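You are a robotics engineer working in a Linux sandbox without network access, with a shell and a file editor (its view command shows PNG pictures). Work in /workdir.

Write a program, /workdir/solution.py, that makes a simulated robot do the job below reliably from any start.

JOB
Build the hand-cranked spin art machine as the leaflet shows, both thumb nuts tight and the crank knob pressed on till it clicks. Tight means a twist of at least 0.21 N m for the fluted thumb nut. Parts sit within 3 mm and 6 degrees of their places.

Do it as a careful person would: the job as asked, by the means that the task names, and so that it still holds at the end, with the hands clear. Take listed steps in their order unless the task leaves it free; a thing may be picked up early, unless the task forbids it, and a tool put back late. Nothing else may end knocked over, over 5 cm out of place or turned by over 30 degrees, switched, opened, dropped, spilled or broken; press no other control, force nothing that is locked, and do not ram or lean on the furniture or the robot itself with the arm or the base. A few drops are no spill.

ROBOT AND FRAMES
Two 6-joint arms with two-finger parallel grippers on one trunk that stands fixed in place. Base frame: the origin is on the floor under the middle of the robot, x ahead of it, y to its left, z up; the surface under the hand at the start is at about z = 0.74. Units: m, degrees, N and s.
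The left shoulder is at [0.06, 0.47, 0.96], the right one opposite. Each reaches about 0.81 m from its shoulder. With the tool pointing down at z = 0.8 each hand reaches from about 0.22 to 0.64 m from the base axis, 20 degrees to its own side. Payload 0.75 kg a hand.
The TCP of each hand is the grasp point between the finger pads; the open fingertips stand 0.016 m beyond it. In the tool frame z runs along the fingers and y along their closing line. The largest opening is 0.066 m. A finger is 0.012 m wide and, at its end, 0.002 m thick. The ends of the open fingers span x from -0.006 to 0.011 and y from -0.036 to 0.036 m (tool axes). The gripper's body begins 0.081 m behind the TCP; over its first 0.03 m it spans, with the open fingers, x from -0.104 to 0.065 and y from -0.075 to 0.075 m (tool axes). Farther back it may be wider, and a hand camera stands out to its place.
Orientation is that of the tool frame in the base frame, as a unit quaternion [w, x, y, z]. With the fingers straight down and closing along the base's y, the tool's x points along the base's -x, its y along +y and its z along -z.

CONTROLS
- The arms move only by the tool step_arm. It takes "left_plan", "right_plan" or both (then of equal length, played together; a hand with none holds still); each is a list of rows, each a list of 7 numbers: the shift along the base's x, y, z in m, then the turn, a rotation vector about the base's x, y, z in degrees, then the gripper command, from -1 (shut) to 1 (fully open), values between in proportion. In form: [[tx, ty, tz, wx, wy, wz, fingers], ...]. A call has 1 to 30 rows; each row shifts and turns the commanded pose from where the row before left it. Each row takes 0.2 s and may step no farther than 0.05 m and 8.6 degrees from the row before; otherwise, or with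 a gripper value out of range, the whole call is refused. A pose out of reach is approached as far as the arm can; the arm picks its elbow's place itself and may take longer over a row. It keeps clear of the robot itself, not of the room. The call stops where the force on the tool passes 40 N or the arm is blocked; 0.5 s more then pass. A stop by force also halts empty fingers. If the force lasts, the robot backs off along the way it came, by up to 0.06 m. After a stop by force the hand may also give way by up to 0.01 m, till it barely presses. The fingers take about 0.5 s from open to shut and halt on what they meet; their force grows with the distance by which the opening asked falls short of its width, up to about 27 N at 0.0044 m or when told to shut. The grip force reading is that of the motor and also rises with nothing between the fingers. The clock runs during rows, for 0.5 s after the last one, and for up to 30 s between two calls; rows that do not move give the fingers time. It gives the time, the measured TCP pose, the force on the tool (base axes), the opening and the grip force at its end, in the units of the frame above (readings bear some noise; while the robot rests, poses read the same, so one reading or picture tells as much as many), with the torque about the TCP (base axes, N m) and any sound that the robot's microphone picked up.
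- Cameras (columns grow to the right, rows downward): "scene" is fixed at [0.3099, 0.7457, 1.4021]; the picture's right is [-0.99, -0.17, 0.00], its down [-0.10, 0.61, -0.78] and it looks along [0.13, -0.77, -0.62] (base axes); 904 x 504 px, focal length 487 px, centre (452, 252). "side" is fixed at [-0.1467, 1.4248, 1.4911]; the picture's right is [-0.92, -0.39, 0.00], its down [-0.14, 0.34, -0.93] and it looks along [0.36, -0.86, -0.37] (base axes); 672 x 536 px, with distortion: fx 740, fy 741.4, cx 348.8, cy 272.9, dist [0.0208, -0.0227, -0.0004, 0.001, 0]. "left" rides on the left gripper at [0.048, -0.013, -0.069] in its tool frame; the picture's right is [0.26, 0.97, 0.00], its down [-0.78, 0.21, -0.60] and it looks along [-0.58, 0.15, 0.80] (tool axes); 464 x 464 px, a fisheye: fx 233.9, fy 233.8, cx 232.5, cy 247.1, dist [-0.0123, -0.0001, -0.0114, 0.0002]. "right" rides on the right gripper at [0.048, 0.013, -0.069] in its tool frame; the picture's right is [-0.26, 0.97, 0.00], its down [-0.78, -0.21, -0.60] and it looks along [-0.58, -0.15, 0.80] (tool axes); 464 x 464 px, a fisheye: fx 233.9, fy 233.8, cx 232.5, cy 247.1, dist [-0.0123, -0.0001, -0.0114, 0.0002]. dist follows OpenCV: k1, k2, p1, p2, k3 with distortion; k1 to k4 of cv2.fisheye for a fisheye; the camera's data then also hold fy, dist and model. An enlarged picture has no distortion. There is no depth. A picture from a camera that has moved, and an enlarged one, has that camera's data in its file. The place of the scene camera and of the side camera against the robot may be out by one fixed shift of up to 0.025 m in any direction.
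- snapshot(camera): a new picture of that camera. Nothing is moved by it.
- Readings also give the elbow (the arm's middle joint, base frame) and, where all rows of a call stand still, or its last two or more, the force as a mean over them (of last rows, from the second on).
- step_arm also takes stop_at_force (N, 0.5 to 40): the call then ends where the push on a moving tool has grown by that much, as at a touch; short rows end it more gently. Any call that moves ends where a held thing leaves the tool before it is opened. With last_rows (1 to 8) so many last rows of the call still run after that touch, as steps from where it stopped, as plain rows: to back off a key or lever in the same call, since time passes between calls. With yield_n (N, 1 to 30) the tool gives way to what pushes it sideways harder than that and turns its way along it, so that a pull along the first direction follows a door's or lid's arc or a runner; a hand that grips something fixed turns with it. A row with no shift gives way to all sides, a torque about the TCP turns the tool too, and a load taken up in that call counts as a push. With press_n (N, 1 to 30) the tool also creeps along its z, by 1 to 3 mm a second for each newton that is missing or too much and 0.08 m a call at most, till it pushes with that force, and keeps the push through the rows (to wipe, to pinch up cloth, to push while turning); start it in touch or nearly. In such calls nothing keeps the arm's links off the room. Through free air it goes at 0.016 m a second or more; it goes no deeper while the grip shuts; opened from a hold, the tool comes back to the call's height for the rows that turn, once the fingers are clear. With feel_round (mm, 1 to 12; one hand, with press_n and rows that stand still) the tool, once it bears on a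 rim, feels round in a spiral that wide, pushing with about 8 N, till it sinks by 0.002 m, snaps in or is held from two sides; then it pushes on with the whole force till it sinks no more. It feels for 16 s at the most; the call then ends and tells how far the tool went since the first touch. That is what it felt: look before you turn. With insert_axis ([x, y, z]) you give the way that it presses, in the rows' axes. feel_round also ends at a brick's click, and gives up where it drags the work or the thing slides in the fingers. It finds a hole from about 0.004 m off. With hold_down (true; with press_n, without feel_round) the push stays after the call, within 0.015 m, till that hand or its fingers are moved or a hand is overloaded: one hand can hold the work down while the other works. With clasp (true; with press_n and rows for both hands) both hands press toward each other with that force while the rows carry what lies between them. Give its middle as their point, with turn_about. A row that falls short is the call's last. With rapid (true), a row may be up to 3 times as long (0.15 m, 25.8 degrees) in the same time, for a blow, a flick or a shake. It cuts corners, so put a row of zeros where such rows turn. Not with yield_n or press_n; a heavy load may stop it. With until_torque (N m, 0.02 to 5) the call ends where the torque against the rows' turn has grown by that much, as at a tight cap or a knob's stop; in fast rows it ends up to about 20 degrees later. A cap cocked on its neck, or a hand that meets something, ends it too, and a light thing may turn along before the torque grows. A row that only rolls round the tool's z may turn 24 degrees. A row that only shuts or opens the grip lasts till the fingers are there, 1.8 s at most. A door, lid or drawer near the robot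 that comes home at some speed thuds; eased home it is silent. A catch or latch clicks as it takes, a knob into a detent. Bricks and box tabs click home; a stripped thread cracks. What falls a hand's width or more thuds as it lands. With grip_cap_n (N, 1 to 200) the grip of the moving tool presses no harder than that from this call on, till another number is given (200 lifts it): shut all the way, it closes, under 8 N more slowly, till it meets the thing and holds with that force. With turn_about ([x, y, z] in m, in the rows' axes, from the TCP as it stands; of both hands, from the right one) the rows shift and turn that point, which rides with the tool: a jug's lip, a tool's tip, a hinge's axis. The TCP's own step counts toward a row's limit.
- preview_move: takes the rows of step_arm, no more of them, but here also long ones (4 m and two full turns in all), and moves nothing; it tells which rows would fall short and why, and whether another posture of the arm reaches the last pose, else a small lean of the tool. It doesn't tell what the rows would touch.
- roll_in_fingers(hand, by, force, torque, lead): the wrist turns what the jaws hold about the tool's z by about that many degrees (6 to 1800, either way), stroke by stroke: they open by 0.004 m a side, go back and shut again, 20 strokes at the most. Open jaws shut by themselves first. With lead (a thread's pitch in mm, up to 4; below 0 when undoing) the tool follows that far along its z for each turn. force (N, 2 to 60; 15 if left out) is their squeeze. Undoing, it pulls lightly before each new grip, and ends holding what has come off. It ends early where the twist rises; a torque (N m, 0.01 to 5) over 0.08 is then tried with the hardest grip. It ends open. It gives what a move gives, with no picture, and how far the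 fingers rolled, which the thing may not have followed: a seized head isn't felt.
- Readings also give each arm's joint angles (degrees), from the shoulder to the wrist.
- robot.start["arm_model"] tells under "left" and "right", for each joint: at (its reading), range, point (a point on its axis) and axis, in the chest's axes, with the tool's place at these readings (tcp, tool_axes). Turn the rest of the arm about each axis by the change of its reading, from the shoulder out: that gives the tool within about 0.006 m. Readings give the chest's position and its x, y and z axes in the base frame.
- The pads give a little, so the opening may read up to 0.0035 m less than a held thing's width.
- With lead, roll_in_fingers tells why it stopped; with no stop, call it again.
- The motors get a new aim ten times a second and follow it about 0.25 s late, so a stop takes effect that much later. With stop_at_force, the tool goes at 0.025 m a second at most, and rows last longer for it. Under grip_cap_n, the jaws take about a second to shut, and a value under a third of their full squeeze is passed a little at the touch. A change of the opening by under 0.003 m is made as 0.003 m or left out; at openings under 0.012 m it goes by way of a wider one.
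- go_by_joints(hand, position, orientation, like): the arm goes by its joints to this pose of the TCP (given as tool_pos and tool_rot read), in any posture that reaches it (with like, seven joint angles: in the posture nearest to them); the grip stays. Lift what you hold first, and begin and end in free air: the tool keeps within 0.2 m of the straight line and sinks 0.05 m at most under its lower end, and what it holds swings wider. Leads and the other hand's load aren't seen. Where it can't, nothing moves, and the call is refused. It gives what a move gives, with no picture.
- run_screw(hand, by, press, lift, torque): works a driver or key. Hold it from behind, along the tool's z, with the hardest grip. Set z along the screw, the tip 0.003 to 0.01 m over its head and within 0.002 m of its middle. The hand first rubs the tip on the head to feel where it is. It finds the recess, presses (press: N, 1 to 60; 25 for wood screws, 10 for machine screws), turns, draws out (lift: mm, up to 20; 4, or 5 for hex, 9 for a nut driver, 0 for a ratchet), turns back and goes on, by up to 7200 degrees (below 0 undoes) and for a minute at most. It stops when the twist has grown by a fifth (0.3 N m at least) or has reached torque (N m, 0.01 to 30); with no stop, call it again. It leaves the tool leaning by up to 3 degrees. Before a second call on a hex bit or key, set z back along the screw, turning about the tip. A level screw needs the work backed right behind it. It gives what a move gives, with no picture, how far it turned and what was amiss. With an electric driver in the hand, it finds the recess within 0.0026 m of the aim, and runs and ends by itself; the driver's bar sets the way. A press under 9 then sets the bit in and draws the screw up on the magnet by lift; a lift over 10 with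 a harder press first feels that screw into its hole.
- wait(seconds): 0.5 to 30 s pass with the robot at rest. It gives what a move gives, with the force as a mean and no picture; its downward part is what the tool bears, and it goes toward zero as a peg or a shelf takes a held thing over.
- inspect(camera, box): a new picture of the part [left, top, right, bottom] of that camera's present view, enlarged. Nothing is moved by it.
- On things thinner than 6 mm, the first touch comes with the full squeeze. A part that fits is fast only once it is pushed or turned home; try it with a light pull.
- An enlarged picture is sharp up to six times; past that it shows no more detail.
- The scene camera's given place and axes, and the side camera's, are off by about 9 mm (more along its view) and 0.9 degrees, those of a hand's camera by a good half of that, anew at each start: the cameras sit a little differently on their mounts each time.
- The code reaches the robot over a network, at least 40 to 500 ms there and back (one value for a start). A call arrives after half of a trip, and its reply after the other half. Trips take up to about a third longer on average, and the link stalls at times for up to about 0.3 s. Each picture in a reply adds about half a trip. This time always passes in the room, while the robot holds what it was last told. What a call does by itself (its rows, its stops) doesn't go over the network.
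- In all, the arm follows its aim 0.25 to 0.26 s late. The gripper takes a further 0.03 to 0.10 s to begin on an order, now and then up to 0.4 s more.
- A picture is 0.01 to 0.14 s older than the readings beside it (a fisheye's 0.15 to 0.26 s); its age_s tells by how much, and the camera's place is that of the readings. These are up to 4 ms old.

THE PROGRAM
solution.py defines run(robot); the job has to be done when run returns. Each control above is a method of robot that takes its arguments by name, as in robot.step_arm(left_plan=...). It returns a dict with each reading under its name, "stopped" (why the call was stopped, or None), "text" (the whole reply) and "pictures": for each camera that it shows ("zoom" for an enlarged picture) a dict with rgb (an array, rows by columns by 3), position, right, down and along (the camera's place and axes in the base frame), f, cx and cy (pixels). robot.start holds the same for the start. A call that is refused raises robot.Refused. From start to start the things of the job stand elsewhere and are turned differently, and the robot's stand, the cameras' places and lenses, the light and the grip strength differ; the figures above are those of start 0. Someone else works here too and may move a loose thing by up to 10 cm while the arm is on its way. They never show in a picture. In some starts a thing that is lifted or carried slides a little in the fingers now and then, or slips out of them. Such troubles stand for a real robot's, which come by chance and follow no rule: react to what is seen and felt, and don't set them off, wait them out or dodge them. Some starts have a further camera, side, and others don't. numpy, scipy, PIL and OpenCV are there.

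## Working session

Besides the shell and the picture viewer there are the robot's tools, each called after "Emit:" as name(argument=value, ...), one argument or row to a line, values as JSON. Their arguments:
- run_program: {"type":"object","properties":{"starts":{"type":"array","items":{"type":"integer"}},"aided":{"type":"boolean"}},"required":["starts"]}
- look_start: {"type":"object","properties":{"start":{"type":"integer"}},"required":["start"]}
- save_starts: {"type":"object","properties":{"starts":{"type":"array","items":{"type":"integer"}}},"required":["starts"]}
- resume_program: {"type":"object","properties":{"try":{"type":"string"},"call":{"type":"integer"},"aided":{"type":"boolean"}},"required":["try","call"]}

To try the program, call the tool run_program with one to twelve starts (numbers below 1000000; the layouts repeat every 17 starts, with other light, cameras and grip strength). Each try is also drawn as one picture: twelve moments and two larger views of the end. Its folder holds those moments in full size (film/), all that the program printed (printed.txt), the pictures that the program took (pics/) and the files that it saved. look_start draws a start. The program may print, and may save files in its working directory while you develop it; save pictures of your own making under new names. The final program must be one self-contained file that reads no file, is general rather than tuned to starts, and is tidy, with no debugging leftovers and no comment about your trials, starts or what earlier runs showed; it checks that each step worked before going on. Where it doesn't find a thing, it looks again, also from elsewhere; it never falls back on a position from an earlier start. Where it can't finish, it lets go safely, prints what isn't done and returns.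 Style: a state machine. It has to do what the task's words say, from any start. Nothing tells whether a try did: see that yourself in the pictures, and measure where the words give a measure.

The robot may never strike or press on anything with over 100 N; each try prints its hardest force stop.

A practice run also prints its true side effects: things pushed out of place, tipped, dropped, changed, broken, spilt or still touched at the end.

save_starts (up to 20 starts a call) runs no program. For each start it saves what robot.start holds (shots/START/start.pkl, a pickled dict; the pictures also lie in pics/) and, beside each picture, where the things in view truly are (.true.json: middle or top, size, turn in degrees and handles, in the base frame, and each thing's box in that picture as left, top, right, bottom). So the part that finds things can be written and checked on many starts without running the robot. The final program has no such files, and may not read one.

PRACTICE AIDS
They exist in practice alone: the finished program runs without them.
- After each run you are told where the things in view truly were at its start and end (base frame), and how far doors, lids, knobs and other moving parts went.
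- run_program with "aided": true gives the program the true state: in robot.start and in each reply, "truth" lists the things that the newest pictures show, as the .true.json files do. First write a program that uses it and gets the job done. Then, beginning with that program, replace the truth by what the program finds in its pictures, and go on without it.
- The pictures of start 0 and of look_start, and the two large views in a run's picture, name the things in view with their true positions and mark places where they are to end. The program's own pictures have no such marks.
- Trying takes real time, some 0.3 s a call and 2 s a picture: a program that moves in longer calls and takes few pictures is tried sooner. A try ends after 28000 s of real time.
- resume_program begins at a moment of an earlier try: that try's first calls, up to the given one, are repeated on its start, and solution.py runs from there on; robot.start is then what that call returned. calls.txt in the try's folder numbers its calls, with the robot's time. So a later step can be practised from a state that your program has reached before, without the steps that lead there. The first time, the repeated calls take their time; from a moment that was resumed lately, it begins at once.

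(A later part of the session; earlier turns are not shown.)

Emit:
run_program(
  starts=[0,7,10,12,16,20],
  aided=true,
)

```text
start 0: the program ran to its end; ended at 203 s after 166 calls; force stops 0; side effects: none; picture: runs/010_start0/film.png
truly, at the start (base frame, m): spin art base middle [0.499, -0.095, 0.777], turned -95.0 degrees; brass bush middle [0.304, -0.029, 0.744], turned -99.0 degrees; brass bush middle [0.347, 0.095, 0.744], turned -156.0 degrees; brass bush middle [0.321, -0.102, 0.744], turned -44.0 degrees; crank gear middle [0.696, -0.365, 0.767], turned -102.0 degrees; double gear middle [0.432, -0.588, 0.755], turned 72.0 degrees; spindle gear middle [0.662, -0.522, 0.775], turned 147.0 degrees; spacer pillar middle [0.287, 0.232, 0.76], turned 5.0 degrees; spacer pillar middle [0.362, -0.018, 0.76], turned -44.0 degrees; bridge bar middle [0.652, -0.085, 0.75], turned -88.0 degrees; spin paint bottle middle [0.371, -0.211, 0.784], turned -78.0 degrees; spin paint bottle middle [0.568, -0.453, 0.784], turned -5.0 degrees; splash bowl middle [0.404, 0.225, 0.766], turned -90.0 degrees; canvas cradle middle [0.451, -0.35, 0.752], turned -1.0 degrees; mini canvas middle [0.468, -0.45, 0.748], turned -168.0 degrees; guard ring middle [0.635, 0.327, 0.748], turned -168.0 degrees
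truly, at the end (base frame, m): spin art base middle [0.499, -0.095, 0.777], turned -95.0 degrees; brass bush middle [0.304, -0.029, 0.744], turned -99.0 degrees; brass bush middle [0.347, 0.095, 0.744], turned -156.0 degrees; brass bush middle [0.321, -0.102, 0.744], turned -44.0 degrees; crank gear middle [0.696, -0.365, 0.767], turned -102.0 degrees; double gear middle [0.432, -0.588, 0.755], turned 72.0 degrees; spindle gear middle [0.662, -0.522, 0.775], turned 147.0 degrees; spacer pillar middle [0.287, 0.232, 0.76], turned 5.0 degrees; spacer pillar middle [0.362, -0.018, 0.76], turned -44.0 degrees; bridge bar middle [0.652, -0.085, 0.75], turned -88.0 degrees; spin paint bottle middle [0.371, -0.211, 0.784], turned -78.0 degrees; spin paint bottle middle [0.568, -0.453, 0.784], turned -5.0 degrees; splash bowl middle [0.404, 0.225, 0.766], turned -90.0 degrees; canvas cradle middle [0.451, -0.35, 0.752], turned -1.0 degrees; mini canvas middle [0.468, -0.45, 0.748], turned -168.0 degrees; guard ring middle [0.635, 0.327, 0.748], turned -168.0 degrees

start 7: the program ran to its end; ended at 206 s after 169 calls; force stops 0; side effects: none; picture: runs/010_start7/film.png
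truly, at the start (base frame, m): spin art base middle [0.363, 0.087, 0.777], turned -87.0 degrees; brass bush middle [0.208, 0.132, 0.744], turned -62.0 degrees; brass bush middle [0.307, 0.341, 0.744], turned -177.0 degrees; brass bush middle [0.246, -0.053, 0.744], turned -134.0 degrees; crank gear middle [0.478, -0.171, 0.767], turned -91.0 degrees; double gear middle [0.399, -0.295, 0.755], turned -90.0 degrees; spindle gear middle [0.409, -0.437, 0.775], turned -108.0 degrees; spacer pillar middle [0.242, 0.181, 0.76], turned 33.0 degrees; spacer pillar middle [0.268, -0.142, 0.76], turned 22.0 degrees; bridge bar middle [0.516, 0.099, 0.75], turned 94.0 degrees; spin paint bottle middle [0.27, -0.189, 0.784], turned -31.0 degrees; spin paint bottle middle [0.541, -0.326, 0.784], turned 114.0 degrees; splash bowl middle [0.295, 0.504, 0.766], turned 4.0 degrees; canvas cradle middle [0.627, -0.243, 0.752], turned 95.0 degrees; mini canvas middle [0.249, -0.341, 0.748], turned 6.0 degrees; guard ring middle [0.515, 0.459, 0.748], turned -95.0 degrees
truly, at the end (base frame, m): spin art base middle [0.363, 0.087, 0.777], turned -87.0 degrees; brass bush middle [0.208, 0.132, 0.744], turned -62.0 degrees; brass bush middle [0.307, 0.341, 0.744], turned -177.0 degrees; brass bush middle [0.246, -0.053, 0.744], turned -134.0 degrees; crank gear middle [0.478, -0.171, 0.767], turned -91.0 degrees; double gear middle [0.399, -0.295, 0.755], turned -90.0 degrees; spindle gear middle [0.409, -0.437, 0.775], turned -108.0 degrees; spacer pillar middle [0.242, 0.181, 0.76], turned 33.0 degrees; spacer pillar middle [0.268, -0.142, 0.76], turned 22.0 degrees; bridge bar middle [0.516, 0.099, 0.75], turned 94.0 degrees; spin paint bottle middle [0.27, -0.189, 0.784],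 turned -31.0 degrees; spin paint bottle middle [0.541, -0.326, 0.784], turned 114.0 degrees; splash bowl middle [0.295, 0.504, 0.766], turned 4.0 degrees; canvas cradle middle [0.627, -0.243, 0.752], turned 95.0 degrees; mini canvas middle [0.249, -0.341, 0.748], turned 6.0 degrees; guard ring middle [0.515, 0.459, 0.748], turned -95.0 degrees

start 10: the program ran to its end; ended at 171 s after 171 calls; force stops 0; side effects: none; picture: runs/010_start10/film.png
truly, at the start (base frame, m): spin art base middle [0.395, -0.054, 0.777], turned -91.0 degrees; brass bush middle [0.213, -0.054, 0.744], turned 11.0 degrees; brass bush middle [0.208, 0.021, 0.744], turned 12.0 degrees; brass bush middle [0.358, 0.188, 0.744], turned -90.0 degrees; crank gear middle [0.682, -0.32, 0.767], turned -161.0 degrees; double gear middle [0.466, -0.428, 0.755], turned -88.0 degrees; spindle gear middle [0.615, -0.451, 0.775], turned -153.0 degrees; spacer pillar middle [0.27, -0.061, 0.76], turned -21.0 degrees; spacer pillar middle [0.236, 0.058, 0.76], turned 169.0 degrees; bridge bar middle [0.524, -0.052, 0.75], turned -88.0 degrees; spin paint bottle middle [0.371, -0.44, 0.784], turned 40.0 degrees; spin paint bottle middle [0.227, -0.33, 0.784], turned 31.0 degrees; splash bowl middle [0.318, 0.372, 0.766], turned 10.0 degrees; canvas cradle middle [0.347, -0.294, 0.752], turned 10.0 degrees; mini canvas middle [0.309, -0.519, 0.748], turned -15.0 degrees; guard ring middle [0.549, 0.36, 0.748], turned 111.0 degrees
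truly, at the end (base frame, m): spin art base middle [0.395, -0.054, 0.777], turned -91.0 degrees; brass bush middle [0.213, -0.054, 0.744], turned 11.0 degrees; brass bush middle [0.208, 0.021, 0.744], turned 12.0 degrees; brass bush middle [0.358, 0.188, 0.744], turned -90.0 degrees; crank gear middle [0.682, -0.32, 0.767], turned -161.0 degrees; double gear middle [0.466, -0.428, 0.755], turned -88.0 degrees; spindle gear middle [0.615, -0.451, 0.775], turned -153.0 degrees; spacer pillar middle [0.27, -0.061, 0.76], turned -21.0 degrees; spacer pillar middle [0.236, 0.058, 0.76], turned 169.0 degrees; bridge bar middle [0.524, -0.052, 0.75], turned -88.0 degrees; spin paint bottle middle [0.371, -0.44, 0.784], turned 40.0 degrees; spin paint bottle middle [0.227, -0.33, 0.784], turned 31.0 degrees; splash bowl middle [0.318, 0.372, 0.766], turned 10.0 degrees; canvas cradle middle [0.347, -0.294, 0.752], turned 10.0 degrees; mini canvas middle [0.309, -0.519, 0.748], turned -15.0 degrees; guard ring middle [0.549, 0.36, 0.748], turned 111.0 degrees

start 12: the program ran to its end; ended at 196 s after 172 calls; force stops 0; side effects: none; picture: runs/010_start12/film.png
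truly, at the start (base frame, m): spin art base middle [0.384, 0.0, 0.777], turned -90.0 degrees; brass bush middle [0.227, -0.119, 0.744], turned -171.0 degrees; brass bush middle [0.262, 0.063, 0.744], turned -163.0 degrees; brass bush middle [0.227, 0.134, 0.744], turned 123.0 degrees; crank gear middle [0.489, -0.275, 0.767], turned -90.0 degrees; double gear middle [0.461, -0.429, 0.755], turned -74.0 degrees; spindle gear middle [0.587, -0.457, 0.775], turned 98.0 degrees; spacer pillar middle [0.191, -0.12, 0.76], turned -95.0 degrees; spacer pillar middle [0.576, -0.055, 0.76], turned -178.0 degrees; bridge bar middle [0.519, -0.026, 0.75], turned -90.0 degrees; spin paint bottle middle [0.341, -0.338, 0.784], turned -20.0 degrees; spin paint bottle middle [0.242, -0.236, 0.784], turned 93.0 degrees; splash bowl middle [0.387, 0.359, 0.766], turned -103.0 degrees; canvas cradle middle [0.336, -0.252, 0.752], turned -7.0 degrees; mini canvas middle [0.31, -0.521, 0.748], turned 158.0 degrees; guard ring middle [0.662, 0.285, 0.748], turned 94.0 degrees
truly, at the end (base frame, m): spin art base middle [0.384, 0.0, 0.777], turned -90.0 degrees; brass bush middle [0.227, -0.119, 0.744], turned -171.0 degrees; brass bush middle [0.262, 0.063, 0.744], turned -163.0 degrees; brass bush middle [0.227, 0.134, 0.744], turned 123.0 degrees; crank gear middle [0.489, -0.275, 0.767], turned -90.0 degrees; double gear middle [0.461, -0.429, 0.755], turned -74.0 degrees; spindle gear middle [0.587, -0.457, 0.775], turned 98.0 degrees; spacer pillar middle [0.191, -0.12, 0.76], turned -95.0 degrees; spacer pillar middle [0.576, -0.055, 0.76], turned -178.0 degrees; bridge bar middle [0.519, -0.026, 0.75], turned -90.0 degrees; spin paint bottle middle [0.341, -0.338, 0.784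], turned -20.0 degrees; spin paint bottle middle [0.242, -0.236, 0.784], turned 93.0 degrees; splash bowl middle [0.387, 0.359, 0.766], turned -103.0 degrees; canvas cradle middle [0.336, -0.252, 0.752], turned -7.0 degrees; mini canvas middle [0.31, -0.521, 0.748], turned 158.0 degrees; guard ring middle [0.662, 0.285, 0.748], turned 94.0 degrees

start 16: the program ran to its end; ended at 167 s after 161 calls; force stops 0; side effects: none; picture: runs/010_start16/film.png
truly, at the start (base frame, m): spin art base middle [0.484, 0.05, 0.777], turned -90.0 degrees; brass bush middle [0.665, 0.083, 0.744], turned 71.0 degrees; brass bush middle [0.301, -0.147, 0.744], turned 26.0 degrees; brass bush middle [0.355, 0.041, 0.744], turned -59.0 degrees; crank gear middle [0.64, -0.237, 0.767], turned -4.0 degrees; double gear middle [0.489, -0.319, 0.755], turned -103.0 degrees; spindle gear middle [0.629, -0.386, 0.775], turned -162.0 degrees; spacer pillar middle [0.314, -0.02, 0.76], turned -2.0 degrees; spacer pillar middle [0.355, -0.088, 0.76], turned -27.0 degrees; bridge bar middle [0.604, 0.041, 0.75], turned -87.0 degrees; spin paint bottle middle [0.355, -0.21, 0.784], turned -8.0 degrees; spin paint bottle middle [0.321, -0.427, 0.784], turned -27.0 degrees; splash bowl middle [0.407, 0.407, 0.766], turned -95.0 degrees; canvas cradle middle [0.443, -0.18, 0.752], turned -1.0 degrees; mini canvas middle [0.476, -0.485, 0.748], turned 0.0 degrees; guard ring middle [0.636, 0.398, 0.748], turned -81.0 degrees
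truly, at the end (base frame, m): spin art base middle [0.484, 0.05, 0.777], turned -90.0 degrees; brass bush middle [0.665, 0.083, 0.744], turned 71.0 degrees; brass bush middle [0.301, -0.147, 0.744], turned 26.0 degrees; brass bush middle [0.355, 0.041, 0.744], turned -59.0 degrees; crank gear middle [0.64, -0.237, 0.767], turned -4.0 degrees; double gear middle [0.489, -0.319, 0.755], turned -103.0 degrees; spindle gear middle [0.629, -0.386, 0.775], turned -162.0 degrees; spacer pillar middle [0.314, -0.02, 0.76], turned -2.0 degrees; spacer pillar middle [0.355, -0.088, 0.76], turned -27.0 degrees; bridge bar middle [0.604, 0.041, 0.75], turned -87.0 degrees; spin paint bottle middle [0.355, -0.21, 0.784], turned -8.0 degrees; spin paint bottle middle [0.321, -0.427, 0.784], turned -27.0 degrees; splash bowl middle [0.407, 0.407, 0.766], turned -95.0 degrees; canvas cradle middle [0.443, -0.18, 0.752], turned -1.0 degrees; mini canvas middle [0.476, -0.485, 0.748], turned 0.0 degrees; guard ring middle [0.636, 0.398, 0.748], turned -81.0 degrees

start 20: the program ran to its end; ended at 188 s after 152 calls; force stops 0; side effects: none; picture: runs/010_start20/film.png
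truly, at the start (base frame, m): spin art base middle [0.478, -0.022, 0.777], turned -92.0 degrees; brass bush middle [0.345, -0.036, 0.744], turned -119.0 degrees; brass bush middle [0.304, 0.088, 0.744], turned 154.0 degrees; brass bush middle [0.329, -0.243, 0.744], turned -37.0 degrees; crank gear middle [0.597, -0.309, 0.767], turned -88.0 degrees; double gear middle [0.671, -0.481, 0.755], turned -177.0 degrees; spindle gear middle [0.518, -0.548, 0.775], turned -31.0 degrees; spacer pillar middle [0.368, 0.112, 0.76], turned 36.0 degrees; spacer pillar middle [0.323, 0.205, 0.76], turned 38.0 degrees; bridge bar middle [0.606, -0.055, 0.75], turned -92.0 degrees; spin paint bottle middle [0.476, -0.395, 0.784], turned -179.0 degrees; spin paint bottle middle [0.351, -0.346, 0.784], turned -122.0 degrees; splash bowl middle [0.417, 0.355, 0.766], turned 175.0 degrees; canvas cradle middle [0.452, -0.308, 0.752], turned 2.0 degrees; mini canvas middle [0.357, -0.465, 0.748], turned 104.0 degrees; guard ring middle [0.683, 0.378, 0.748], turned -78.0 degrees
truly, at the end (base frame, m): spin art base middle [0.478, -0.022, 0.777], turned -92.0 degrees; brass bush middle [0.345, -0.036, 0.744], turned -119.0 degrees; brass bush middle [0.304, 0.088, 0.744], turned 154.0 degrees; brass bush middle [0.329, -0.243, 0.744], turned -37.0 degrees; crank gear middle [0.597, -0.309, 0.767], turned -88.0 degrees; double gear middle [0.671, -0.481, 0.755], turned -177.0 degrees; spindle gear middle [0.518, -0.548, 0.775], turned -31.0 degrees; spacer pillar middle [0.368, 0.112, 0.76], turned 36.0 degrees; spacer pillar middle [0.323, 0.205, 0.76], turned 38.0 degrees; bridge bar middle [0.606, -0.055, 0.75], turned -92.0 degrees; spin paint bottle middle [0.476, -0.395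, 0.784], turned -179.0 degrees; spin paint bottle middle [0.351, -0.346, 0.784], turned -122.0 degrees; splash bowl middle [0.417, 0.355, 0.766], turned 175.0 degrees; canvas cradle middle [0.452, -0.308, 0.752], turned 2.0 degrees; mini canvas middle [0.357, -0.465, 0.748], turned 104.0 degrees; guard ring middle [0.683, 0.378, 0.748], turned -78.0 degrees
```

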